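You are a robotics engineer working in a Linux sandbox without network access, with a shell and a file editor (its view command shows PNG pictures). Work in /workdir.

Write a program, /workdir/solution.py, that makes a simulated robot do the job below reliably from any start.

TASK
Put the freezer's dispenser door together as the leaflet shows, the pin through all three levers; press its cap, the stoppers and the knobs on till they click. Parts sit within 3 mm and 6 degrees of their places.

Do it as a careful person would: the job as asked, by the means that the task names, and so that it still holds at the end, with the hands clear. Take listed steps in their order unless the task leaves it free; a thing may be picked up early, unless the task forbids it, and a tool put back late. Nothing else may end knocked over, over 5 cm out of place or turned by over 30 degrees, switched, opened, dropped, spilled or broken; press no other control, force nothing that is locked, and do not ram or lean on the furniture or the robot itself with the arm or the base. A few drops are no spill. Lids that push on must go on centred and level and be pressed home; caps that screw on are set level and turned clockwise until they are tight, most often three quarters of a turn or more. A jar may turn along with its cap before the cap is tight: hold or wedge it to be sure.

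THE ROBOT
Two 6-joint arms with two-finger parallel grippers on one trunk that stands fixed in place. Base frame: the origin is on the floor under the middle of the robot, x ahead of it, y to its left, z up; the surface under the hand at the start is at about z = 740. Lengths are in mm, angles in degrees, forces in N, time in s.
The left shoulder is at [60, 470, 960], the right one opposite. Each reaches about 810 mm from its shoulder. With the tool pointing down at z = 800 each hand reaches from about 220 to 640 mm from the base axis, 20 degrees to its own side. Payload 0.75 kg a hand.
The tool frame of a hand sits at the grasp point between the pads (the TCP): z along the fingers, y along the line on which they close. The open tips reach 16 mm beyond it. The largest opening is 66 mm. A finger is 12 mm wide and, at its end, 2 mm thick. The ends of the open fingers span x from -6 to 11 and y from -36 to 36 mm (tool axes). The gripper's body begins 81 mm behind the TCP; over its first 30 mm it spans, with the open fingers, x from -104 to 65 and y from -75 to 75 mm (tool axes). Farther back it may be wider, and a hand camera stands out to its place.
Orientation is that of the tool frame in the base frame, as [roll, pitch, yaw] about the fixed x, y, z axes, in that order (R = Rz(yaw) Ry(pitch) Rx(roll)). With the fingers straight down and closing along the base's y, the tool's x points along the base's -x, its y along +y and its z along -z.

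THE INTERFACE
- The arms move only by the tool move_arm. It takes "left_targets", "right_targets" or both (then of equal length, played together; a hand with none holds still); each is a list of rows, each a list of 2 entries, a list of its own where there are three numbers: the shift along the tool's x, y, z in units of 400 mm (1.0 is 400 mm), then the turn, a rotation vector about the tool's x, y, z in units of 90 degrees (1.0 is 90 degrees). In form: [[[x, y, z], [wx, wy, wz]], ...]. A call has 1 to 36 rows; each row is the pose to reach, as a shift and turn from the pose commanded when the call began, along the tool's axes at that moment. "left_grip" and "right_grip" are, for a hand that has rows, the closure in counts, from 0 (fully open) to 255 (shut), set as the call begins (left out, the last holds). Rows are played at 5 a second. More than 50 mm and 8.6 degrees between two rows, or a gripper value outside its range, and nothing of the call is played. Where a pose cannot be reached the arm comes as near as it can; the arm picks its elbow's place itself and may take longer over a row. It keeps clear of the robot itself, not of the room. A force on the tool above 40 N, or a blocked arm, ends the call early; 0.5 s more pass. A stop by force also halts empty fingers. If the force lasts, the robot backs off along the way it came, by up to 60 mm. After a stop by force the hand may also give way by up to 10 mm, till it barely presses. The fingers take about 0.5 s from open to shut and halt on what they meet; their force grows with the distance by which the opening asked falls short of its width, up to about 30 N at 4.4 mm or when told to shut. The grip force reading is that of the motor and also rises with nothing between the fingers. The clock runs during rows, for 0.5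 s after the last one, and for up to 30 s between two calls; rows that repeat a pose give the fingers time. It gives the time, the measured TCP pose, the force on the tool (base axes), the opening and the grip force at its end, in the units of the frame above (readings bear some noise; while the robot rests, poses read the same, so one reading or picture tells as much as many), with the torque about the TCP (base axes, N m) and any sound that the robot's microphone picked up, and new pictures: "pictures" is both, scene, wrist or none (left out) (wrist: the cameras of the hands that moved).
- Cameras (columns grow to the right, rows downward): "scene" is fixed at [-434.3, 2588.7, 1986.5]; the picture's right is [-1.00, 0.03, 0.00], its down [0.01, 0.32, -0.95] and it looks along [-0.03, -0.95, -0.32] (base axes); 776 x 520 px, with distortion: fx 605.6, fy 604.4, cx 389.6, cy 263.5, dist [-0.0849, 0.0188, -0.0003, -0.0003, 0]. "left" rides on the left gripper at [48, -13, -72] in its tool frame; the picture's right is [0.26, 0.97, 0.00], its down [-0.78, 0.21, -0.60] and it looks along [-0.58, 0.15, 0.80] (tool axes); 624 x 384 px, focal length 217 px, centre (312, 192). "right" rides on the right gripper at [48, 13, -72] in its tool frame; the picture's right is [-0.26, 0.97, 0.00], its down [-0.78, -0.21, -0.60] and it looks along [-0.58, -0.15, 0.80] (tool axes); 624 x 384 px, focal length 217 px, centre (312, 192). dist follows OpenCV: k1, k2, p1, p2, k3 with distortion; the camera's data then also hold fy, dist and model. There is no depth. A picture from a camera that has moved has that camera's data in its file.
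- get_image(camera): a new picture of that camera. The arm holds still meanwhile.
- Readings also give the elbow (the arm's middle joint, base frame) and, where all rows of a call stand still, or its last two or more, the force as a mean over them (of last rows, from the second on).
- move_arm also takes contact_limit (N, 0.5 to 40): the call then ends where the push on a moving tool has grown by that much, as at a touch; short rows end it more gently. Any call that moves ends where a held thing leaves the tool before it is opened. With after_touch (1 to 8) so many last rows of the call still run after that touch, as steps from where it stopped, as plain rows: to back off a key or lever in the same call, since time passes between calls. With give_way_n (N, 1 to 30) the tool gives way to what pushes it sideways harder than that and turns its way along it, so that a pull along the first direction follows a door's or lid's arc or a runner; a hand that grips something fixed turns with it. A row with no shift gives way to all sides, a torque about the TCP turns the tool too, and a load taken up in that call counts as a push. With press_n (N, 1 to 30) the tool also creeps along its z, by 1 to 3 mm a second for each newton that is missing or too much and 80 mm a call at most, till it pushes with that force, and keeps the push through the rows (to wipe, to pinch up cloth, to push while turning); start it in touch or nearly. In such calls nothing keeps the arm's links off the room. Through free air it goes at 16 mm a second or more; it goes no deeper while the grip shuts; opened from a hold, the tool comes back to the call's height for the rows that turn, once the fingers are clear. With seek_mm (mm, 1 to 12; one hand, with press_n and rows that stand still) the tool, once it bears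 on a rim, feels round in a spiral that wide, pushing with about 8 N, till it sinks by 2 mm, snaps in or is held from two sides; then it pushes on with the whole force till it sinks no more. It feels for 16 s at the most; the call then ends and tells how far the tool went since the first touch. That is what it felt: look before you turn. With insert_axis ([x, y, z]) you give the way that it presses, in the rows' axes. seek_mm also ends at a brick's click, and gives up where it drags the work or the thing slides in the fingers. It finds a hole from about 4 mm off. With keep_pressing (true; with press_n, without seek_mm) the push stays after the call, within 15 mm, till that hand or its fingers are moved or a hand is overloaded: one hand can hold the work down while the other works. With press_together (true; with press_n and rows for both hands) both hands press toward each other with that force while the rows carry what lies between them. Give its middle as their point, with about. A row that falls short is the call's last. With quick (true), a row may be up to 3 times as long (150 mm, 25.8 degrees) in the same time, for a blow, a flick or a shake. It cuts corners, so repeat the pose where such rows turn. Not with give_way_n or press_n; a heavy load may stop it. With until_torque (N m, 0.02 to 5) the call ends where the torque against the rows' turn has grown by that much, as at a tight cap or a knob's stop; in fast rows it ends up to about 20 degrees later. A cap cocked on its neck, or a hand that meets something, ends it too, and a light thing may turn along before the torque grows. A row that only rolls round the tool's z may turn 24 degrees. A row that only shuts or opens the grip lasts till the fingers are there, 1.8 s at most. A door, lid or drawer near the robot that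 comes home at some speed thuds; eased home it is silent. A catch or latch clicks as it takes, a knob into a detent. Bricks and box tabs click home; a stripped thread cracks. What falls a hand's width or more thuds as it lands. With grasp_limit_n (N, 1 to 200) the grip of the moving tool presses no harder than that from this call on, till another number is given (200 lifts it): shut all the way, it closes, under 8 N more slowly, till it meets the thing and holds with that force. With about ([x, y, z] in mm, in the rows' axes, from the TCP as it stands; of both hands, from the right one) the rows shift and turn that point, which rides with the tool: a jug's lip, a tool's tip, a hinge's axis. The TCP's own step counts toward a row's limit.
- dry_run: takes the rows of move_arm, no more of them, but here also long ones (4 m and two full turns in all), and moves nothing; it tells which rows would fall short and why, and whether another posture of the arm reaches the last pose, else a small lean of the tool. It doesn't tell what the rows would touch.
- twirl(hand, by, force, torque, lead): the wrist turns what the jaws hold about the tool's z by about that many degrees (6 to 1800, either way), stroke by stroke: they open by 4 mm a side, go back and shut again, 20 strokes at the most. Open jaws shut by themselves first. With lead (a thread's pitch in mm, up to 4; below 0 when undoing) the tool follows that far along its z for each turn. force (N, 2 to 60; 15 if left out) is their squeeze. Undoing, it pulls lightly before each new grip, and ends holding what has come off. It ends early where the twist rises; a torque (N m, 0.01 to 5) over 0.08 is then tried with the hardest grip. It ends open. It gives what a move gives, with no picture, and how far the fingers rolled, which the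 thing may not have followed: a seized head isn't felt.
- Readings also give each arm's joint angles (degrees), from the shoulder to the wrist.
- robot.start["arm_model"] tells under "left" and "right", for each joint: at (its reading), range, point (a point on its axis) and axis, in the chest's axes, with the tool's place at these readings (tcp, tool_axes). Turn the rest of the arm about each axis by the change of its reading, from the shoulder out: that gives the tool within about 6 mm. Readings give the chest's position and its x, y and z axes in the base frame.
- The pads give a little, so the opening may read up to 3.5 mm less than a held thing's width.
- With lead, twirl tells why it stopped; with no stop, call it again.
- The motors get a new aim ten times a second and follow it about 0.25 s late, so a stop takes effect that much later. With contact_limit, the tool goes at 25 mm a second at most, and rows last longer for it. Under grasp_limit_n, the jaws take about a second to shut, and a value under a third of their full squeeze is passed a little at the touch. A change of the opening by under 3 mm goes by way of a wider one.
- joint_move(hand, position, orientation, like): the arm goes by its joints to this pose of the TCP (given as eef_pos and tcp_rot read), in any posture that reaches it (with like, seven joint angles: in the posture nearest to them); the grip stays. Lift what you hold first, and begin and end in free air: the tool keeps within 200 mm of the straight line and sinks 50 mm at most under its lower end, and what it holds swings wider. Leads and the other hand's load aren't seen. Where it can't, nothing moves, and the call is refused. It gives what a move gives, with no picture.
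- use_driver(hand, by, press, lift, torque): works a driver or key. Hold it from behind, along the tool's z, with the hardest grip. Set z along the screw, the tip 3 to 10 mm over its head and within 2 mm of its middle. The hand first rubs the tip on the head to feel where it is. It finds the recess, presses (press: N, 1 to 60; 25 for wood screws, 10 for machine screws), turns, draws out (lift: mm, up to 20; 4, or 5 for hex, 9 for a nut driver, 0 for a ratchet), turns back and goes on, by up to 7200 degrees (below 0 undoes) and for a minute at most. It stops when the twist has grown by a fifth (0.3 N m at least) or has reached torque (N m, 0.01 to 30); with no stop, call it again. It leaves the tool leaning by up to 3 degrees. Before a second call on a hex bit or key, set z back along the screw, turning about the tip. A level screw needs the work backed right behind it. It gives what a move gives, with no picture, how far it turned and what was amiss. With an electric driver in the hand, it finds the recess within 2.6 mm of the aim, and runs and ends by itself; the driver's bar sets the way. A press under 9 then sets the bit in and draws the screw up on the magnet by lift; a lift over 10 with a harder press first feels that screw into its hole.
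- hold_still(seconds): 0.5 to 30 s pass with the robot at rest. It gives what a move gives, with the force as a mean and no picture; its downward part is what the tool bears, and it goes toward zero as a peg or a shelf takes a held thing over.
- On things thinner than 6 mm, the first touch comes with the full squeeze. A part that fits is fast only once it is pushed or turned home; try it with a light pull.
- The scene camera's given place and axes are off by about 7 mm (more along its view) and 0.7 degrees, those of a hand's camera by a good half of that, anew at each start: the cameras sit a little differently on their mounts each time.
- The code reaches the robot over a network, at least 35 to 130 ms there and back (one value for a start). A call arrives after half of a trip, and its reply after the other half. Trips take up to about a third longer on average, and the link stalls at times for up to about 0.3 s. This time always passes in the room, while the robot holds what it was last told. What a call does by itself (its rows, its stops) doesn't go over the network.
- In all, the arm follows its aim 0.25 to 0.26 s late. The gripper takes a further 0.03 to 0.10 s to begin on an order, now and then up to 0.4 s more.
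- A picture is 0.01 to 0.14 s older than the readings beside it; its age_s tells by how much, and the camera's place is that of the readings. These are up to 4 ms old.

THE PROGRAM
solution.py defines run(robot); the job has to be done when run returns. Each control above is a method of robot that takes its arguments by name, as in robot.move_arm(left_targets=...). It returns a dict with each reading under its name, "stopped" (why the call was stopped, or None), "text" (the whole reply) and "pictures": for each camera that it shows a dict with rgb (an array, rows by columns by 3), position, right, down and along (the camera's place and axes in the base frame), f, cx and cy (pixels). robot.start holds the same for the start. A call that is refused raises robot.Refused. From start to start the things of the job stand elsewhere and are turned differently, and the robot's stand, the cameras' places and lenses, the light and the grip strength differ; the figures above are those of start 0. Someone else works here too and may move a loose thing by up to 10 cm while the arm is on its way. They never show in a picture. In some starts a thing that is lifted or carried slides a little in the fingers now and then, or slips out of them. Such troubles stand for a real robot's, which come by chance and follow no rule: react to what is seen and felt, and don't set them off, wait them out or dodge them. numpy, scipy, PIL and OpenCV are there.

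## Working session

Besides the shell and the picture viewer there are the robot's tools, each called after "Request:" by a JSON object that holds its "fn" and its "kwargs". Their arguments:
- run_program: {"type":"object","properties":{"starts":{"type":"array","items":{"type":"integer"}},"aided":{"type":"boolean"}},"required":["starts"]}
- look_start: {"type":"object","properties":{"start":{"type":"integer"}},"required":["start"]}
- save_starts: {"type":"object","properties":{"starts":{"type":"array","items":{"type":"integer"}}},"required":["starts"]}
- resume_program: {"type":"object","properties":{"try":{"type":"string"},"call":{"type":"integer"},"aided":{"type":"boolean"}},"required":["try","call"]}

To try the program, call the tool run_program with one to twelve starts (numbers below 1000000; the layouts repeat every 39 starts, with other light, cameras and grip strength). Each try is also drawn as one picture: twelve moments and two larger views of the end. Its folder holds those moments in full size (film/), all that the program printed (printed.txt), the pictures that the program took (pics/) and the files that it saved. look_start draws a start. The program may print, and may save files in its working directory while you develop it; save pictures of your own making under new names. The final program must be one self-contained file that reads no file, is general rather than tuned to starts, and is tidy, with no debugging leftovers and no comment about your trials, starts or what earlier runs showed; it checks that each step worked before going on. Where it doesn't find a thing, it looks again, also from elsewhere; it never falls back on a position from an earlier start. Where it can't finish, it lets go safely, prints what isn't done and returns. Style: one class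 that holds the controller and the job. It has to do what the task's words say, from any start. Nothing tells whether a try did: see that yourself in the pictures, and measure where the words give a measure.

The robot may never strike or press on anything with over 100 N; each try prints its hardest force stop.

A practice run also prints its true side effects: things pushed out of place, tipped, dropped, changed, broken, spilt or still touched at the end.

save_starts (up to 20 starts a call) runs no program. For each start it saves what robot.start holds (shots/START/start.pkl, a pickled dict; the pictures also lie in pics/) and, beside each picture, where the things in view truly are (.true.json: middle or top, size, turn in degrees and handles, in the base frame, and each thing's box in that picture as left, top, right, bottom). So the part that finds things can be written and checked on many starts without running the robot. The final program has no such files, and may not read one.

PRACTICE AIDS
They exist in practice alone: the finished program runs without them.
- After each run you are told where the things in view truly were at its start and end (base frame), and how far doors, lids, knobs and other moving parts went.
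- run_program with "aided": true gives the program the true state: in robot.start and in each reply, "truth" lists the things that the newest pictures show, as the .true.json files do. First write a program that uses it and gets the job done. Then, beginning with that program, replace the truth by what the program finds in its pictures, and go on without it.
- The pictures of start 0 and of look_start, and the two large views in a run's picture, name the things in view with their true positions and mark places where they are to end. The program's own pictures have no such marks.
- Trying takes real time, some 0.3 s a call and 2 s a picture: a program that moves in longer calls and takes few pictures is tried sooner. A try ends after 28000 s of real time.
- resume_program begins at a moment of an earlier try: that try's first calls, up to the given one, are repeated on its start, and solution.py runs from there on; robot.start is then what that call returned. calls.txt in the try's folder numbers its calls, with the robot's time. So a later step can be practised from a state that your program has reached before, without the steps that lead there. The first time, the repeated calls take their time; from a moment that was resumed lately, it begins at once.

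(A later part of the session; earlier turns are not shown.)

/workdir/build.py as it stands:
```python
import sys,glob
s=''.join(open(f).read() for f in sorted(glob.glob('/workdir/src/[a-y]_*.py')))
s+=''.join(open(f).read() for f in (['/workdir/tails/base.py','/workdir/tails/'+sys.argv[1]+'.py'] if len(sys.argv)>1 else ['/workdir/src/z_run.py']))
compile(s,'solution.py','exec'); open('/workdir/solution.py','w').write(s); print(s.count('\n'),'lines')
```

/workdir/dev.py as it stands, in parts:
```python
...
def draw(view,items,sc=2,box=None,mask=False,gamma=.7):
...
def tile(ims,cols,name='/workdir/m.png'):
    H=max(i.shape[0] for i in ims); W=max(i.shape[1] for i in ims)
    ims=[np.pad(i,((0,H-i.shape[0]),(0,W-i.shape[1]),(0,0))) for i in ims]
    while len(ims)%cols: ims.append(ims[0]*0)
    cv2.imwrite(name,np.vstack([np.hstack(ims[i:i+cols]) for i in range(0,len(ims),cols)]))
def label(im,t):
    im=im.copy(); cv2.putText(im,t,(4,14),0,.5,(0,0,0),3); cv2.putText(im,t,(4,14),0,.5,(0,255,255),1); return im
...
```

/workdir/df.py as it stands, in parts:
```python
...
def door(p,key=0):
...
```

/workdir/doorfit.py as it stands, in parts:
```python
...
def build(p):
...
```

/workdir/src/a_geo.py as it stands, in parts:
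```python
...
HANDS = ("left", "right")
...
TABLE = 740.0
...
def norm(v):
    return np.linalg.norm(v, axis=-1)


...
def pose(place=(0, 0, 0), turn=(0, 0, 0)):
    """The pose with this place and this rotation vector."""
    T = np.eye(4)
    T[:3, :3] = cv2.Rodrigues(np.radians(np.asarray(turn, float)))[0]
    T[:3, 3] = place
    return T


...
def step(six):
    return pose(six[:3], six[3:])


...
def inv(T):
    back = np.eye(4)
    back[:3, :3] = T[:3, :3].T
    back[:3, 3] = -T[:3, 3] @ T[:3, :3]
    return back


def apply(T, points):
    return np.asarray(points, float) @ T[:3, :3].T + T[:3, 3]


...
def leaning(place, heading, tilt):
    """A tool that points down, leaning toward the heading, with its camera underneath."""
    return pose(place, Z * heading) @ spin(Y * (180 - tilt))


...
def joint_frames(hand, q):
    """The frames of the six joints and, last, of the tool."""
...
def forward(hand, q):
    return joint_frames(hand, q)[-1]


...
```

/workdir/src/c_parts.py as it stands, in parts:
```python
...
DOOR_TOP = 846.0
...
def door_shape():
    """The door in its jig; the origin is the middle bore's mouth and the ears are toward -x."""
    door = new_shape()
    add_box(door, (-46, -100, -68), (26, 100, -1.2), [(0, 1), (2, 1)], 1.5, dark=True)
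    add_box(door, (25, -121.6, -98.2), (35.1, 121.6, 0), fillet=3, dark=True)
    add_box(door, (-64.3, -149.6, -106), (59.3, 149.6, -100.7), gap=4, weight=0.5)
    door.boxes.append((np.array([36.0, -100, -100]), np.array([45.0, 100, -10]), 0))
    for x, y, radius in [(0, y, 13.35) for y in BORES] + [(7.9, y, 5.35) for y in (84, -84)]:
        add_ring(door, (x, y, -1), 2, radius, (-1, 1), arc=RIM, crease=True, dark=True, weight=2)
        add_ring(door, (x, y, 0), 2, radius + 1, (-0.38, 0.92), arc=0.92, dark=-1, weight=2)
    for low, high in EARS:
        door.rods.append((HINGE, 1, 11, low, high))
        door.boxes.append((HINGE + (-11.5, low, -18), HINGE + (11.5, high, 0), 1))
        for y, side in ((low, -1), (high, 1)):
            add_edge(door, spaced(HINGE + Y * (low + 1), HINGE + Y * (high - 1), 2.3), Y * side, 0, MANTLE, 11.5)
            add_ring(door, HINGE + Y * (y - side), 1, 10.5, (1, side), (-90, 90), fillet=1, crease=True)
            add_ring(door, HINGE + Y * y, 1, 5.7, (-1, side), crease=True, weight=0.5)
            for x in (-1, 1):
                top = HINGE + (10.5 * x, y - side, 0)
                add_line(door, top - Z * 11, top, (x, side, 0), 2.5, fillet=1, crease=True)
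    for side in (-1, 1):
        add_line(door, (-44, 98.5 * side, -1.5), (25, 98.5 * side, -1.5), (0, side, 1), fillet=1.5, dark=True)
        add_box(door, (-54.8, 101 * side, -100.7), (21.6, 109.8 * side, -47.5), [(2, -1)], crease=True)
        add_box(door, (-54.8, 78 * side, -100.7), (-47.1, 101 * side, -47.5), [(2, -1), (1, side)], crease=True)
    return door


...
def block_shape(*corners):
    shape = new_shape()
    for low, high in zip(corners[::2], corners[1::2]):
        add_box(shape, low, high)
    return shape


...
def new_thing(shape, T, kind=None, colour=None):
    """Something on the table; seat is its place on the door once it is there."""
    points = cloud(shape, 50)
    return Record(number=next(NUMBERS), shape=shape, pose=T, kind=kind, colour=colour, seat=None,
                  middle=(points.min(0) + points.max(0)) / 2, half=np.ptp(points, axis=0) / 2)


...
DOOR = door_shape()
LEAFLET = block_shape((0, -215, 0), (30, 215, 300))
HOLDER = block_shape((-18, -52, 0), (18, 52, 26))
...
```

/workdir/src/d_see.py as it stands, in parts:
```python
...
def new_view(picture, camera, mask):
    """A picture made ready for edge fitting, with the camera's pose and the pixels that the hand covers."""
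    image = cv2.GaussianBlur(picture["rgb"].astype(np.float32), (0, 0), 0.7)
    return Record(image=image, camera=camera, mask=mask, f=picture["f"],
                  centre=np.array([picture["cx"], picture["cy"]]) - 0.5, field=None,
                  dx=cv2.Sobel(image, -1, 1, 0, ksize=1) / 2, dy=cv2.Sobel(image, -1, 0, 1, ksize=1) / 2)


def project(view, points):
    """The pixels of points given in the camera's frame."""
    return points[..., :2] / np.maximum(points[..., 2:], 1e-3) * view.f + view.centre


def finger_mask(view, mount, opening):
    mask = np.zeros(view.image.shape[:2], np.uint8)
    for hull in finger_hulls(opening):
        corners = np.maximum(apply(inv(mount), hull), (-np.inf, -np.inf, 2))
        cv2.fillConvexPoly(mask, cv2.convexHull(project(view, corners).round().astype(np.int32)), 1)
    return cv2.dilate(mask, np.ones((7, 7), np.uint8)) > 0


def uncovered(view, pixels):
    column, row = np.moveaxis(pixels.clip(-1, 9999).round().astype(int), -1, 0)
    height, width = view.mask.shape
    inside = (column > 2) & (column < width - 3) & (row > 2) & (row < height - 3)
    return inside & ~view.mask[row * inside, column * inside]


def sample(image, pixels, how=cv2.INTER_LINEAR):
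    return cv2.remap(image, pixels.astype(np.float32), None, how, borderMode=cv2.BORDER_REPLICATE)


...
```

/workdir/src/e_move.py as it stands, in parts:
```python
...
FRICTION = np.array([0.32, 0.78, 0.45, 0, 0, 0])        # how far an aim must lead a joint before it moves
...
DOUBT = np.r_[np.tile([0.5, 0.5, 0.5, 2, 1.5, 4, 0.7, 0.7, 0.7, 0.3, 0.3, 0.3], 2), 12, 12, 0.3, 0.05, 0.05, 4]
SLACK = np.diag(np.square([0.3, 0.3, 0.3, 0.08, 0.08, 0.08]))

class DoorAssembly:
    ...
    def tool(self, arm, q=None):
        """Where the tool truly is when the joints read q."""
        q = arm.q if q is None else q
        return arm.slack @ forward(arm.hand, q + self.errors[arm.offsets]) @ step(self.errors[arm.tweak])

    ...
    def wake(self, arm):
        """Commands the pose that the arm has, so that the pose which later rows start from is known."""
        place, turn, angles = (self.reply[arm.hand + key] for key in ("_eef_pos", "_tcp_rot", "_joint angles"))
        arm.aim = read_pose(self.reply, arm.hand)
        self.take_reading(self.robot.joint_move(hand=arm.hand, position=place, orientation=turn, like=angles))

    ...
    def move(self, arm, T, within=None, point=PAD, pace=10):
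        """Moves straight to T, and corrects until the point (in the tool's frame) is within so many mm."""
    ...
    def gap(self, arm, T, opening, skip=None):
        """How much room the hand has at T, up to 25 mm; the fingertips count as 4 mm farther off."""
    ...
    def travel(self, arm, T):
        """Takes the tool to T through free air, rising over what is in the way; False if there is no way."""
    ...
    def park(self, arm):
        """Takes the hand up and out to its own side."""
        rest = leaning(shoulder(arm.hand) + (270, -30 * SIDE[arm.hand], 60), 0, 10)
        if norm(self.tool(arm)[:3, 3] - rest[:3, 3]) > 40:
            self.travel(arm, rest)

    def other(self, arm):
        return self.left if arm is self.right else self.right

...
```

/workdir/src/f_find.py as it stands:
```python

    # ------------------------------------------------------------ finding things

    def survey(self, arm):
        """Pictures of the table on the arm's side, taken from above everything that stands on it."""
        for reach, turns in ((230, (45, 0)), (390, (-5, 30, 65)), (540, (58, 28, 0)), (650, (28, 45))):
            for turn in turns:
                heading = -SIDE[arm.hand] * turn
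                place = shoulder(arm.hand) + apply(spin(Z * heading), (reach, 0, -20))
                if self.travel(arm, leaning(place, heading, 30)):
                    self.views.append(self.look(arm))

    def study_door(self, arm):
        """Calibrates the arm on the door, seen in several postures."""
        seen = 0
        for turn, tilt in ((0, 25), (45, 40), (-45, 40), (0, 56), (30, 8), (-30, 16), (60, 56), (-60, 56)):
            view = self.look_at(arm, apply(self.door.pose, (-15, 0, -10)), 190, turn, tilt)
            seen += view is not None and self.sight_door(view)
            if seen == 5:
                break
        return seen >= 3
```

View /workdir/runs/014_start8/film.png

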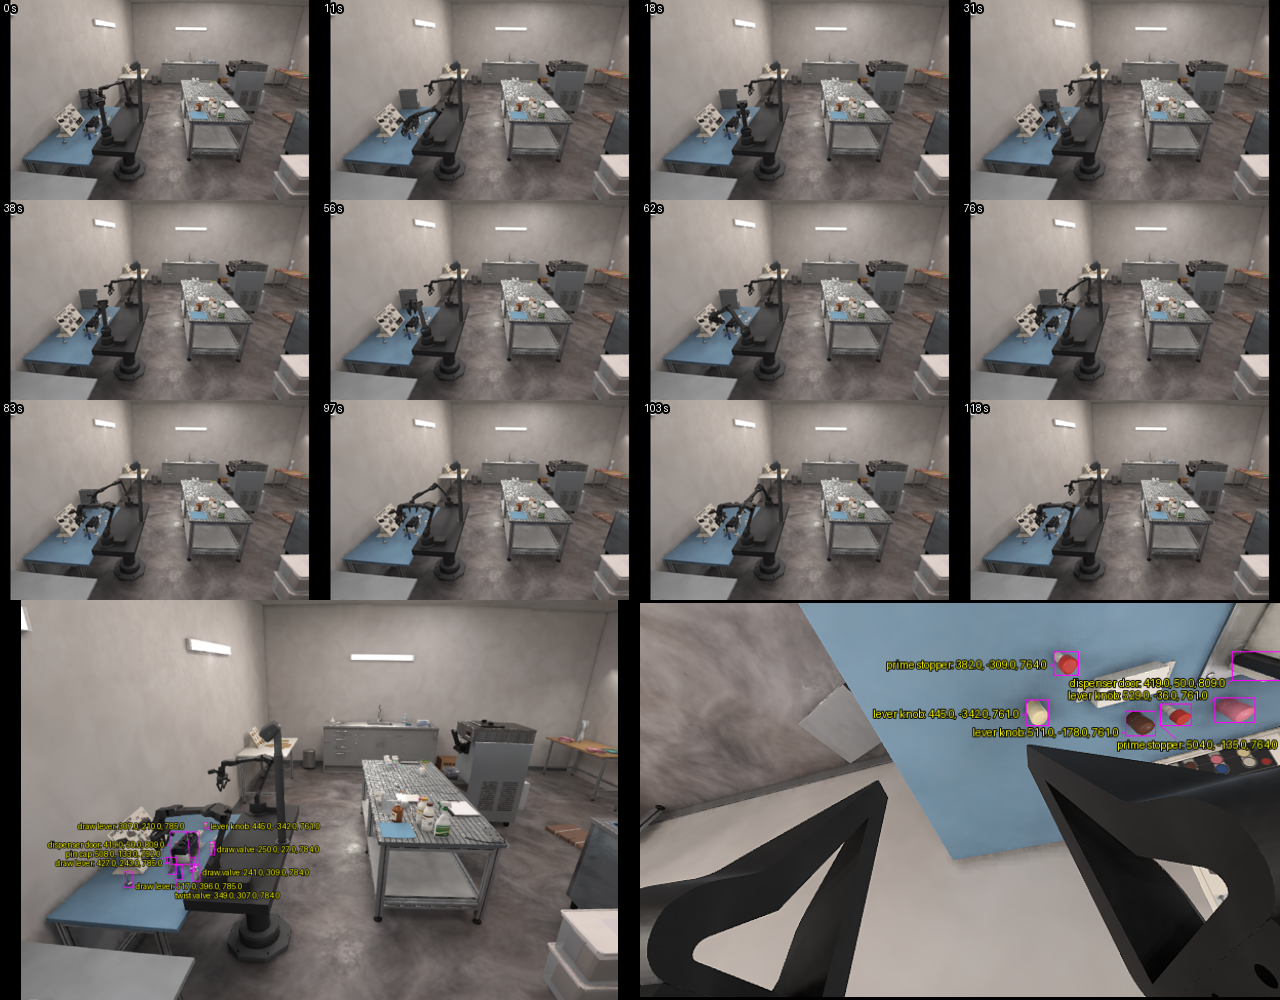

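```bash
cd /workdir; cat runs/014_start8/notes.txt; cat > sv.py <<'E'
from dev import *
L=pickle.load(open(sys.argv[1]+'/log.pkl','rb')); sc=float(sys.argv[2]); cols=int(sys.argv[3]); idx=eval(sys.argv[4]) if len(sys.argv)>4 else range(len(L['pics']))
tile([label(cv2.resize(cv2.rotate(L['pics'][i]['rgb'][:,:,::-1],cv2.ROTATE_180),None,fx=sc,fy=sc,interpolation=cv2.INTER_AREA if sc<1 else cv2.INTER_CUBIC),'%d [%d] %s'%(i,L['pics'][i]['n'],L['pics'][i]['hand'][0])) for i in idx],cols,'/workdir/m2.png')
E
python sv.py runs/014_start8 .6 4 'list(range(15,27))'
```

```text
[25] door left True [-0.   0.   0.  -0.1 -0.  -0. ] 0.14
[27] door left True [ 0.1  0.  -0.2 -0.   0.  -0.1] 0.42
[29] door left True [-0.1  0.3  0.2  0.1  0.2  0. ] 0.48
[31] door left True [-0.2  0.3  0.2  0.1  0.1  0.1] 1.1
[33] door left True [ 0.2  0.2 -0.3  0.1  0.   0. ] 1.32
[58] door right True [-0.  -0.  -0.   0.  -0.1  0. ] 0.05
[60] door right True [ 0.  -0.3  0.3 -0.1  0.1 -0. ] 0.46
[62] door right True [ 0.1 -0.1 -0.1  0.  -0.1  0. ] 0.36
[64] door right True [-0.   0.1  0.1 -0.1  0.1  0.1] 1.16
[66] door right True [-0.2 -0.2  0.5 -0.1 -0.  -0. ] 0.96
```

View /workdir/m2.png

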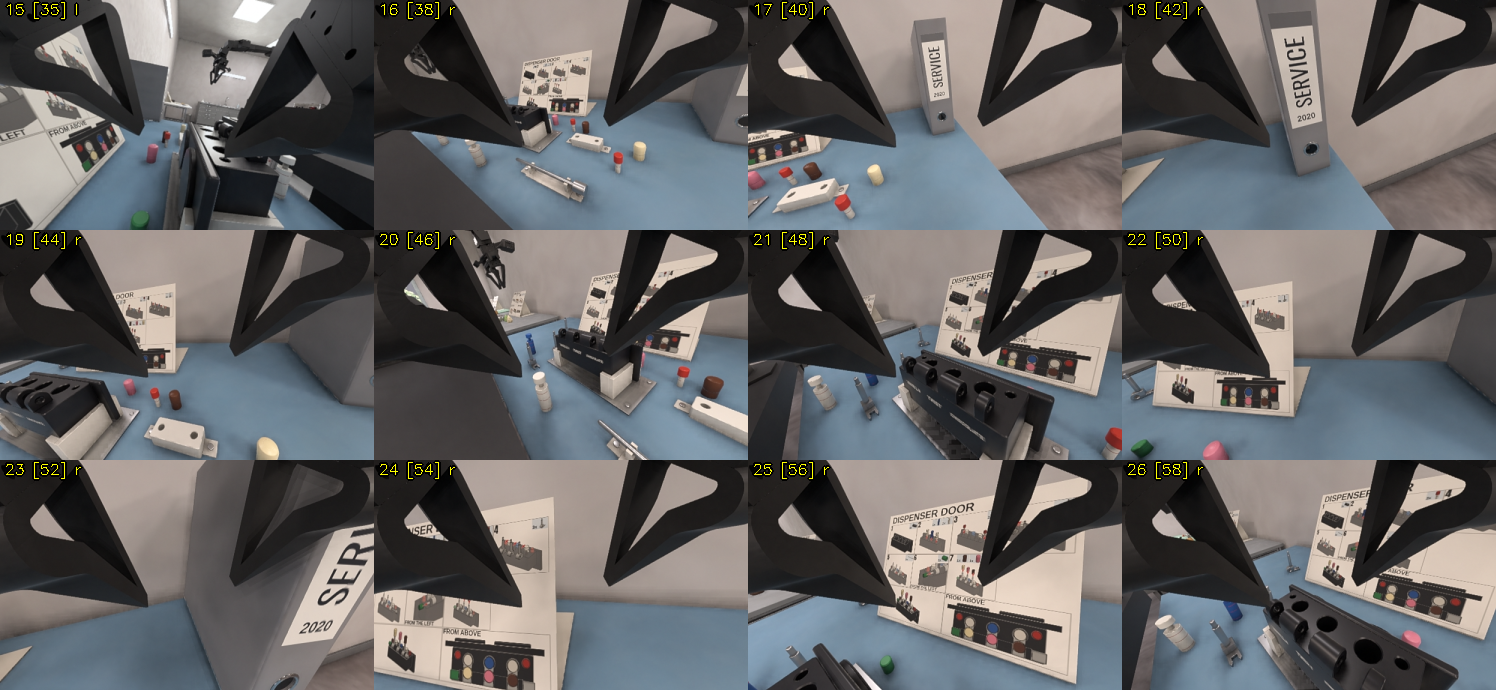

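```bash
cd /workdir; cat >> dev.py <<'E'
def load_views(run,recal=True):
    L=pickle.load(open(run+'/log.pkl','rb')); V=[]
    for p in L['pics']:
        k=12*HANDS.index(p['hand']); e=L['errors']
        v=new_view(p,forward(p['hand'],p['q']+e[k:k+6])@step(e[k+6:k+12])@p['mount'] if recal else p['camera'],None); v.mask=finger_mask(v,p['mount'],p['opening']); v.rgb=p['rgb']; v.n=p['n']; v.hand=p['hand']; v.truth=p['truth']; V.append(v)
    return L,V
def ortho(v,z=740,box=(100,1000,-800,700),res=2):
    x,y=np.meshgrid(np.arange(box[1],box[0],-res),np.arange(box[3],box[2],-res),indexing='ij'); P=apply(inv(v.camera),np.stack([x,y,0*x+z],-1)); px=project(v,P)
    return sample(v.image,px)*(uncovered(v,px)&(P[...,2]>10))[...,None]
E
cat > t.py <<'E'
from dev import *
L,V=load_views('runs/014_start8')
ims=[]
for i in (17,18,19,22):
    im=ortho(V[i],box=(300,950,-700,100),res=1.25)[:,:,::-1].astype(np.uint8).copy()
    for x in range(300,950,50): im[min(519,int((950-x)/1.25)),::4]=(0,255,0) if x%100 else (0,0,255)
    for y in range(-700,100,50): im[::4,min(639,int((100-y)/1.25))]=(0,255,0) if y%100 else (0,0,255)
    ims.append(im)
ims.append(draw(V[15],[(DOOR,L['door'])],3,(200,200,413,384))); ims.append(draw(V[15],[],3,(200,200,413,384),gamma=.45))
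tile(ims,2); print([t for T in L['truth'] for t in T if t['name']=='leaflet'][0]); print({t['name'] for T in L['truth'] for t in T})
A=pickle.load(open('allp.pkl','rb'))
for s in range(40):
    c=np.array([t for t in A[s] if t['name']=='dispenser door'][0]['centre'])
    for t in A[s]:
        if t['name']=='leaflet': print(s,t['centre']-c,t['yaw'],t['size'])
E
python t.py
```

```text
{'name': 'leaflet', 'centre': [703.0, 92.0, 873.0], 'size': [420.0, 193.0, 265.0], 'yaw': -85.0, 'tilt': 0, 'foot_top_z': [740.0, 1005.0]}
{'draw valve', 'pin cap', 'lever knob', 'twist valve', 'ring binder', 'prime stopper', 'dispenser door', 'draw lever', 'leaflet', 'pivot pin'}
22 [331.  93.  64.] -88.0 [420.0, 193.0, 265.0]
24 [317. -81.  64.] -83.0 [420.0, 193.0, 265.0]
29 [278. -30.  64.] -91.0 [420.0, 193.0, 265.0]
31 [271.  -6.  64.] -88.0 [420.0, 193.0, 265.0]
36 [314.  94.  64.] -88.0 [420.0, 193.0, 265.0]
```

View /workdir/m.png

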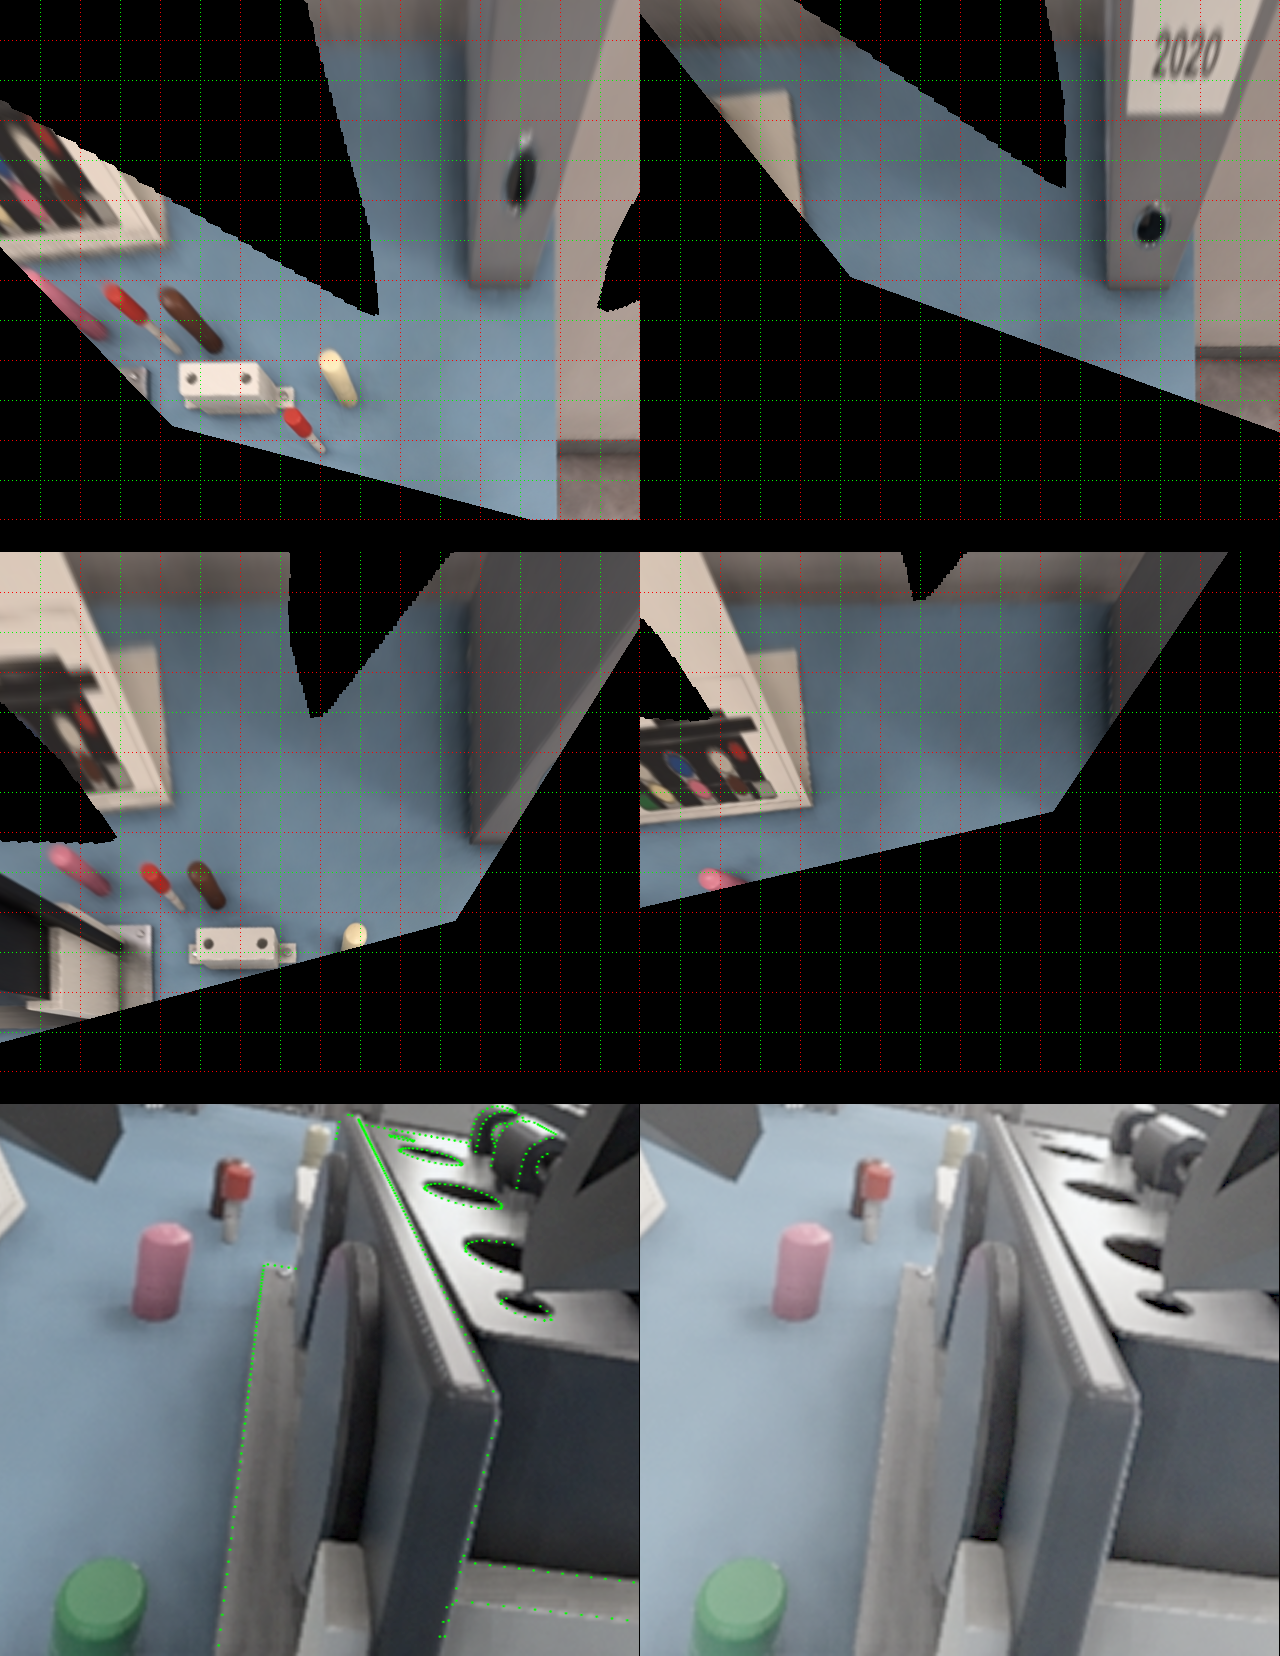

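```bash
cd /workdir; python - <<'E'
import pickle
L=pickle.load(open('runs/014_start8/log.pkl','rb'))
print([(i,t) for i,p in enumerate(L['pics']) for t in p['truth'] if t['name']=='ring binder'][:2],[i for i,p in enumerate(L['pics']) for t in p['truth'] if t['name']=='leaflet'])
E
cat > mv.py <<'E'
from dev import *
def grav(h,q):
    F=joint_frames(h,q); return np.array([F[6][:3,3]-F[1][:3,3],F[3][:3,3]-F[1][:3,3],F[2][:3,3]-F[1][:3,3]])
L=pickle.load(open(sys.argv[1]+'/log.pkl','rb'))
for m in L['moves']:
    p=np.vstack([m['q0'],m['path']]); w=np.sign(p[-1]-p[-2]); print(m['n'],m['hand'][0],p[-1].round(),w.astype(int),'sag',(m['q']-m['aim']+w*FRICTION).round(2),'err',norm(forward(m['hand'],m['q'])[:3,3]-forward(m['hand'],p[-1])[:3,3]).round(1))
E
python mv.py runs/014_start8
```

```text
[(0, {'name': 'ring binder', 'centre': [720.0, -530.0, 899.0], 'size': [78.0, 285.0, 318.0], 'yaw': -90.0, 'tilt': 0, 'foot_top_z': [740.0, 1058.0]}), (1, {'name': 'ring binder', 'centre': [720.0, -530.0, 899.0], 'size': [78.0, 285.0, 318.0], 'yaw': -90.0, 'tilt': 0, 'foot_top_z': [740.0, 1058.0]})] [3, 5, 6, 7, 8, 9, 10, 11, 12, 13, 14, 15, 21, 22, 24, 25, 26, 27, 28, 29, 30]
3 r [  7. -22. 121.  -1.  72.   8.] [-1 -1  1 -1 -1 -1] sag [-0.02  0.15  0.24 -0.    0.61  0.35] err 3.6
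4 l [-45. -40. 153.  -0.  37.  -0.] [ 1 -1  1  1 -1  1] sag [-0.05 -0.42  0.4   0.63  0.42 -0.97] err 4.3
6 l [  0. -40. 153.   0.  37.   0.] [ 1  1 -1 -1 -1  1] sag [ 0.03  1.04  0.02 -0.21 -0.03  0.09] err 3.0
8 l [  5.  -5. 126.  -0.  30.   0.] [ 1  1 -1  1 -1 -1] sag [-0.05  1.2   0.74  0.42 -0.16 -0.42] err 5.0
10 l [-30.  -5. 126.   0.  30.  -0.] [-1 -1 -1 -1  1  1] sag [-0.34  0.49  0.55  0.28 -0.14 -0.44] err 4.4
12 l [-65.  -5. 126.   0.  30.  -0.] [-1  1  1 -1  1  1] sag [-0.17  1.21  0.73 -0.02  0.07 -0.28] err 2.4
14 l [-58.  20.  91.  -0.  39.  -0.] [ 1  1 -1  1  1 -1] sag [ 0.17  0.98  0.99 -0.23  0.01  0.41] err 3.7
16 l [-28.  20.  91.   0.  39.  -0.] [ 1  1 -1  1  1 -1] sag [ 0.41  1.48  0.61 -0.08  0.04  0.12] err 6.0
18 l [ 0. 20. 91.  0. 39.  0.] [ 1  1  1  1 -1 -1] sag [ 0.26  1.25  1.1   0.24 -0.28 -0.13] err 5.0
20 l [-28.  44.  50.  -0.  56.  -0.] [-1  1 -1 -1  1  1] sag [-0.42  1.2   1.22  0.01 -0.22 -0.13] err 6.4
22 l [-45.  44.  50.  -0.  56.   0.] [-1 -1 -1  1  1  1] sag [-0.5   1.16  0.62 -0.19  0.06 -0.11] err 7.1
24 l [-50.  18.  93.  -0.  45.   1.] [-1 -1  1 -1 -1  1] sag [-0.05  1.02  0.41  0.1   0.29 -0.34] err 3.6
26 l [-70.  20. 100.  46.  50. -94.] [-1  1  1  1  1 -1] sag [ 0.01  1.07  0.68 -0.51 -0.36  0.69] err 1.6
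28 l [-31.  21.  98. -50.  50.  92.] [ 0  1  0  0 -1  0] sag [-0.25  1.01  0.92  0.14  0.1  -0.11] err 1.8
30 l [ -37.   10.  131. -122.   25.  139.] [-1 -1  1 -1 -1  1] sag [-0.01  0.39  0.76  0.49 -0.14 -0.42] err 3.3
32 l [-52.  31.  68.   2.  72. -33.] [-1  1 -1  1  1 -1] sag [-0.    1.36  0.65 -0.3  -0.14  0.3 ] err 6.5
34 l [-17.  35.  87. -56.  65. 111.] [ 0  1  0  0 -1  0] sag [-0.23  0.64  0.6   0.48 -0.31 -0.19] err 2.5
36 l [ -7. -22. 121.  -1.  70.  -8.] [ 1 -1  1  1  1 -1] sag [ 0.28 -0.15  0.81 -0.21 -0.16  0.46] err 5.2
37 r [ 45. -40. 153.   0.  37.   0.] [ 1 -1  1  1 -1 -1] sag [ 0.15 -0.88  0.7   0.03  0.5   0.03] err 3.0
39 r [  0. -40. 153.   0.  37.   0.] [-1  1 -1 -1 -1  1] sag [ 0.02  1.07  0.39 -0.07  0.09  0.04] err 3.5
41 r [ -5.  -5. 126.   0.  30.  -0.] [-1  1 -1  1 -1  1] sag [-0.29  1.1   0.42  0.6   0.59 -0.66] err 5.5
43 r [ 30.  -5. 126.  -0.  30.   0.] [ 1 -1  1 -1 -1  1] sag [ 0.18  0.49  1.2  -0.29 -0.02  0.45] err 1.1
45 r [ 65.  -5. 126.  -0.  30.   0.] [ 1  1 -1  1  1 -1] sag [-0.13  1.07  0.32  0.27  0.49 -0.39] err 3.0
47 r [58. 20. 91.  0. 39.  0.] [-1  1 -1 -1  1  1] sag [ 0.04  1.03  0.83 -0.12  0.02 -0.03] err 4.2
49 r [28. 20. 91. -0. 39.  0.] [-1 -1 -1  1  1 -1] sag [-0.19  0.7   0.52 -0.13  0.07 -0.09] err 4.0
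51 r [ 0. 20. 91.  0. 39.  0.] [-1  1  1  1  1  1] sag [-0.42  1.35  0.41 -0.02  0.3  -0.21] err 5.5
53 r [28. 44. 50.  0. 56.  0.] [ 1  1 -1  1  1  1] sag [ 0.25  1.28  0.95  0.07 -0.11  0.08] err 6.3
55 r [45. 44. 50.  0. 56. -0.] [ 1 -1 -1 -1  1 -1] sag [ 0.65  1.24  0.76 -0.17 -0.11  0.3 ] err 7.5
57 r [56. 33. 68.  0. 56. -1.] [ 1 -1  1  1 -1 -1] sag [ 0.48  1.33  0.62 -0.28  0.27  0.39] err 3.3
59 r [ 41.  36.  72.  40.  59. -77.] [-1  1  1  1  1 -1] sag [-0.11  1.24  0.75 -0.3  -0.2   0.09] err 3.7
61 r [ 72.  35.  74. -43.  59.  81.] [ 0  1  0  0 -1  0] sag [-0.45  1.17  0.26  0.36  0.2  -0.35] err 2.0
63 r [  66.   21.  112. -107.   22.  123.] [-1 -1  1 -1 -1  1] sag [ 0.08  0.97  0.5   0.29  0.05 -0.2 ] err 3.5
65 r [ 52.  48.  39.   8.  82. -33.] [-1  1 -1  1  1 -1] sag [-0.14  1.64 -0.01 -0.1   0.39  0.13] err 3.9
67 r [  7. -22. 121.  -3.  73.  10.] [-1 -1  1 -1 -1  1] sag [-0.5  -0.03  0.48  0.21  0.54 -0.6 ] err 6.6
```

```bash
cd /workdir
python - <<'E'
s=open('src/f_find.py').read()
s=s.replace('''    def survey(self, arm):
        """Pictures of the table on the arm's side, taken from above everything that stands on it."""
        for reach, turns in ((230, (45, 0)), (390, (-5, 30, 65)), (540, (58, 28, 0)), (650, (28, 45))):
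''','''    def survey(self, arm, rings):
        """Pictures of the table from above the parts; each ring is a distance from the shoulder with its turns."""
        for reach, turns in rings:
''').replace('''                if self.travel(arm, leaning(place, heading, 30)):''','''                T = leaning(place, heading, 30)
                if self.gap(arm, T, arm.opening) >= 25 and self.travel(arm, T):''')
open('src/f_find.py','w').write(s)
s=open('src/c_parts.py').read()
s=s.replace('''    door.boxes.append((np.array([36.0, -100, -100]), np.array([45.0, 100, -10]), 0))
''','''    door.rods += [(np.array([0, y, -50.0]), 0, 42, 35, 44) for y in (-55, 55)]
''').replace('LEAFLET = block_shape((0, -215, 0), (30, 215, 300))','LEAFLET = block_shape((0, -210, 0), (30, 210, 297))\nBINDER = block_shape((0, -39, 0), (285, 39, 318))')
open('src/c_parts.py','w').write(s)
s=open('src/e_move.py').read()
s=s.replace('''SLACK = np.diag''','''NEAR_VIEWS = ((230, (45, 0)), (370, (0, 32, 65)))
FAR_VIEWS = ((520, (58, 30, 2)), (650, (12, 30, 47)))
SLACK = np.diag''')
open('src/e_move.py','w').write(s)
E
cat >> tails/base.py <<'E'
def latest(j, name):
    return [[t for t in T if t['name'] == name] for T in j.robot.truth if any(t['name'] == name for t in T)][-1]
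def true_fixtures(j):
    c = latest(j, 'dispenser door')[0]['centre']
    j.door_guess = pose((c[0] + 1, c[1], DOOR_TOP)); j.door = new_thing(DOOR, j.door_guess); j.things.append(j.door)
    j.things.append(new_thing(BINDER, pose((c[0] + 301 - 142, c[1] - 580, TABLE))))
def true_leaflet(j):
    t = latest(j, 'leaflet')[0]; j.things.append(new_thing(LEAFLET, pose((*t['centre'][:2], TABLE), Z * (t['yaw'] + 90)) @ pose(-96 * X, Y * 27)))
E
cat > tails/survey.py <<'E'
def main(j):
    true_fixtures(j); rng = np.random.default_rng(0)
    for arm in j.arms: j.wake(arm)
    for arm in j.arms: j.park(j.other(arm)); j.survey(arm, NEAR_VIEWS)
    try: true_leaflet(j)
    except IndexError: print('no leaflet'); j.things.append(new_thing(LEAFLET, pose(j.door.pose[:3, 3] + (165, 0, -106), Y * 27)))
    for arm in j.arms[::-1]:
        j.park(j.other(arm)); j.survey(arm, FAR_VIEWS); j.study_door(arm)
        T = j.tool(arm)
        for k in range(3): j.move(arm, pose(rng.normal(0, 5, 3)) @ T)
    print((j.door.pose[:3, 3] - j.door_guess[:3, 3]).round(1), len(j.sightings), max(s.misfit for s in j.sightings).round(1))
E
python build.py survey
```

```text
877 lines
```

Request:
{"fn": "run_program", "kwargs": {"starts": [1,15,26,34], "aided": true}}

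```text
start 1: the program ran to its end; ended at 122 s after 75 calls; force stops 0; side effects: none; picture: runs/015_start1/film.png
truly, at the start (base frame, mm): draw valve middle [493.0, 352.0, 784.0], turned 95.0 degrees; draw lever middle [355.0, 432.0, 785.0], turned 93.0 degrees; twist valve middle [598.0, 146.0, 784.0], turned -85.0 degrees; draw lever middle [295.0, 265.0, 785.0], turned 83.0 degrees; draw valve middle [377.0, 274.0, 784.0], turned -36.0 degrees; draw lever middle [615.0, 342.0, 785.0], turned 1.0 degrees; pivot pin middle [345.0, -226.0, 762.0], turned 0.0 degrees; lever knob middle [590.0, -259.0, 761.0], turned -96.0 degrees; lever knob middle [586.0, 26.0, 761.0], turned -32.0 degrees; lever knob middle [565.0, -156.0, 761.0], turned 107.0 degrees; prime stopper middle [494.0, -461.0, 764.0], turned 58.0 degrees; dispenser door middle [469.0, 0.0, 809.0], turned -90.0 degrees
truly, at the end (base frame, mm): twist valve middle [598.0, 146.0, 784.0], turned -85.0 degrees; draw lever middle [295.0, 265.0, 785.0], turned 83.0 degrees; draw valve middle [377.0, 274.0, 784.0], turned -36.0 degrees; draw lever middle [615.0, 342.0, 785.0], turned 1.0 degrees; pivot pin middle [345.0, -226.0, 762.0], turned 0.0 degrees; lever knob middle [586.0, 26.0, 761.0], turned -32.0 degrees; lever knob middle [565.0, -156.0, 761.0], turned 107.0 degrees; prime stopper middle [494.0, -461.0, 764.0], turned 58.0 degrees; prime stopper middle [586.0, -431.0, 764.0], turned 27.0 degrees; pin cap middle [566.0, 84.0, 752.0], turned 18.0 degrees; dispenser door middle [469.0, 0.0, 809.0], turned -90.0 degrees; leaflet middle [766.0, -113.0, 873.0], turned -78.0 degrees
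[-1.8  0.1 -0. ] 10 1.7
calls 75 pics 32 cpu 8

start 15: the program ran to its end; ended at 125 s after 75 calls; force stops 0; side effects: none; picture: runs/015_start15/film.png
truly, at the start (base frame, mm): draw valve middle [742.0, 285.0, 784.0], turned -6.0 degrees; draw lever middle [471.0, 401.0, 785.0], turned 69.0 degrees; twist valve middle [625.0, 326.0, 784.0], turned -9.0 degrees; draw lever middle [692.0, 235.0, 785.0], turned 90.0 degrees; draw valve middle [351.0, 259.0, 784.0], turned -85.0 degrees; draw lever middle [567.0, 447.0, 785.0], turned -70.0 degrees; pivot pin middle [395.0, -176.0, 762.0], turned 0.0 degrees; lever knob middle [716.0, -325.0, 761.0], turned 163.0 degrees; lever knob middle [614.0, -13.0, 761.0], turned -13.0 degrees; lever knob middle [487.0, -275.0, 761.0], turned -17.0 degrees; prime stopper middle [494.0, -363.0, 764.0], turned -107.0 degrees; prime stopper middle [474.0, -128.0, 764.0], turned -57.0 degrees; pin cap middle [565.0, 369.0, 752.0], turned 50.0 degrees; dispenser door middle [519.0, 50.0, 809.0], turned -90.0 degrees
truly, at the end (base frame, mm): draw valve middle [742.0, 285.0, 784.0], turned -6.0 degrees; draw lever middle [471.0, 401.0, 785.0], turned 69.0 degrees; twist valve middle [625.0, 326.0, 784.0], turned -9.0 degrees; draw lever middle [692.0, 235.0, 785.0], turned 90.0 degrees; draw valve middle [351.0, 259.0, 784.0], turned -85.0 degrees; draw lever middle [567.0, 447.0, 785.0], turned -70.0 degrees; pivot pin middle [395.0, -176.0, 762.0], turned 0.0 degrees; lever knob middle [716.0, -325.0, 761.0], turned 163.0 degrees; lever knob middle [614.0, -13.0, 761.0], turned -13.0 degrees; lever knob middle [487.0, -275.0, 761.0], turned -17.0 degrees; prime stopper middle [494.0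, -363.0, 764.0], turned -107.0 degrees; prime stopper middle [474.0, -128.0, 764.0], turned -57.0 degrees; pin cap middle [565.0, 369.0, 752.0], turned 50.0 degrees; dispenser door middle [519.0, 50.0, 809.0], turned -90.0 degrees; leaflet middle [786.0, -27.0, 873.0], turned -103.0 degrees
no leaflet
[-3.6  0.6 -0.1] 10 6.4
calls 75 pics 32 cpu 8

start 26: the program ran to its end; ended at 118 s after 75 calls; force stops 0; side effects: none; picture: runs/015_start26/film.png
truly, at the start (base frame, mm): draw valve middle [425.0, 133.0, 784.0], turned 135.0 degrees; draw lever middle [377.0, 214.0, 785.0], turned -110.0 degrees; twist valve middle [414.0, 55.0, 784.0], turned -159.0 degrees; draw lever middle [402.0, 400.0, 785.0], turned -106.0 degrees; draw valve middle [680.0, 276.0, 784.0], turned -166.0 degrees; draw lever middle [597.0, 230.0, 785.0], turned 99.0 degrees; pivot pin middle [395.0, -276.0, 762.0], turned 0.0 degrees; lever knob middle [631.0, -113.0, 761.0], turned 125.0 degrees; lever knob middle [651.0, -50.0, 761.0], turned 55.0 degrees; lever knob middle [612.0, -398.0, 761.0], turned 18.0 degrees; prime stopper middle [349.0, -124.0, 764.0], turned 151.0 degrees; prime stopper middle [603.0, 21.0, 764.0], turned -101.0 degrees; pin cap middle [482.0, 192.0, 752.0], turned 92.0 degrees; dispenser door middle [519.0, -50.0, 809.0], turned -90.0 degrees
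truly, at the end (base frame, mm): draw valve middle [425.0, 133.0, 784.0], turned 135.0 degrees; draw lever middle [377.0, 214.0, 785.0], turned -110.0 degrees; twist valve middle [414.0, 55.0, 784.0], turned -159.0 degrees; draw lever middle [402.0, 400.0, 785.0], turned -106.0 degrees; draw valve middle [680.0, 276.0, 784.0], turned -166.0 degrees; draw lever middle [597.0, 230.0, 785.0], turned 99.0 degrees; pivot pin middle [395.0, -276.0, 762.0], turned 0.0 degrees; lever knob middle [631.0, -113.0, 761.0], turned 125.0 degrees; lever knob middle [651.0, -50.0, 761.0], turned 55.0 degrees; lever knob middle [612.0, -398.0, 761.0], turned 18.0 degrees; prime stopper middle [349.0, -124.0, 764.0], turned 151.0 degrees; prime stopper middle [603.0, 21.0, 764.0], turned -101.0 degrees; pin cap middle [482.0, 192.0, 752.0], turned 92.0 degrees; dispenser door middle [519.0, -50.0, 809.0], turned -90.0 degrees; leaflet middle [840.0, 30.0, 873.0], turned -90.0 degrees
no leaflet
[-4.1  4.5  0. ] 10 29.6
calls 75 pics 32 cpu 8

start 34: the program ran to its end; ended at 126 s after 75 calls; force stops 0; side effects: none; picture: runs/015_start34/film.png
truly, at the start (base frame, mm): draw valve middle [354.0, 254.0, 784.0], turned -69.0 degrees; draw lever middle [413.0, 135.0, 785.0], turned -141.0 degrees; twist valve middle [599.0, -2.0, 784.0], turned -152.0 degrees; draw lever middle [412.0, 27.0, 785.0], turned 107.0 degrees; draw valve middle [501.0, 86.0, 784.0], turned -44.0 degrees; draw lever middle [329.0, -68.0, 785.0], turned -29.0 degrees; pivot pin middle [296.0, -376.0, 762.0], turned 0.0 degrees; lever knob middle [523.0, -51.0, 761.0], turned -18.0 degrees; lever knob middle [708.0, -349.0, 761.0], turned 88.0 degrees; lever knob middle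 [535.0, -221.0, 761.0], turned 69.0 degrees; prime stopper middle [391.0, -352.0, 764.0], turned 1.0 degrees; prime stopper middle [517.0, -410.0, 764.0], turned -53.0 degrees; pin cap middle [346.0, 117.0, 752.0], turned 140.0 degrees; dispenser door middle [419.0, -150.0, 809.0], turned -90.0 degrees
truly, at the end (base frame, mm): draw valve middle [354.0, 254.0, 784.0], turned -69.0 degrees; draw lever middle [413.0, 135.0, 785.0], turned -141.0 degrees; twist valve middle [599.0, -2.0, 784.0], turned -152.0 degrees; draw lever middle [412.0, 27.0, 785.0], turned 107.0 degrees; draw valve middle [501.0, 86.0, 784.0], turned -44.0 degrees; draw lever middle [329.0, -68.0, 785.0], turned -29.0 degrees; pivot pin middle [296.0, -376.0, 762.0], turned 0.0 degrees; lever knob middle [523.0, -51.0, 761.0], turned -18.0 degrees; lever knob middle [708.0, -349.0, 761.0], turned 88.0 degrees; lever knob middle [535.0, -221.0, 761.0], turned 69.0 degrees; prime stopper middle [391.0, -352.0, 764.0], turned 1.0 degrees; prime stopper middle [517.0, -410.0, 764.0], turned -53.0 degrees; pin cap middle [346.0, 117.0, 752.0], turned 140.0 degrees; dispenser door middle [419.0, -150.0, 809.0], turned -90.0 degrees; leaflet middle [745.0, -73.0, 873.0], turned -91.0 degrees
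[-1.8  4.3 -0. ] 10 7.0
calls 75 pics 32 cpu 8
```

```bash
cd /workdir; du -sh runs/015*; df -h . | tail -1
```

```text
38M	runs/015_start1
37M	runs/015_start15
37M	runs/015_start26
37M	runs/015_start34
/dev/vda        252G  2.4G   79G   3% /
```

```bash
cd /workdir; ls -la --time-style=full-iso runs/015*/log.pkl runs/015*/solution.py | cut -c40-; cat runs/015_start26/notes.txt; python sv.py runs/015_start26 .55 5 'list(range(0,16))+list(range(21,27))+[16,17,18]'
```

```text
12-22 19:46:32.624416293 +0000 runs/015_start1/log.pkl
12-22 19:42:50.886505518 +0000 runs/015_start1/solution.py
12-22 19:46:27.852416065 +0000 runs/015_start15/log.pkl
12-22 19:42:51.410507449 +0000 runs/015_start15/solution.py
12-22 19:46:29.744416156 +0000 runs/015_start26/log.pkl
12-22 19:42:50.651804338 +0000 runs/015_start26/solution.py
12-22 19:46:23.568415860 +0000 runs/015_start34/log.pkl
12-22 19:42:49.396701688 +0000 runs/015_start34/solution.py
[38] door right True [ 0. -0. -0.  0. -0.  0.] 0.0
[40] door right True [-0.1 -0.6  0.4 -0.1  0.5  0.1] 2.53
[42] door right True [ 0.1 -0.  -0.1  0.   0.1  0.1] 0.18
[44] door right True [ 0.2  0.1 -0.1 -0.1  0.2 -0. ] 0.34
[46] door right True [ 0.   0.1  0.3 -0.   0.1 -0. ] 0.63
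[64] door left True [-0.1 -0.   0.   0.  -0.2  0. ] 0.97
[66] door left True [-0.4 -0.1  0.3  0.  -0.  -0.2] 1.9
[68] door left True [-0.1  0.2  0.2  0.  -0.1  0. ] 0.37
[70] door left True [ 0.  -0.   0.1  0.  -0.2  0. ] 0.66
[72] door left True [ 1.3 -1.   0.6  0.  -0.1  0.1] 29.6
```

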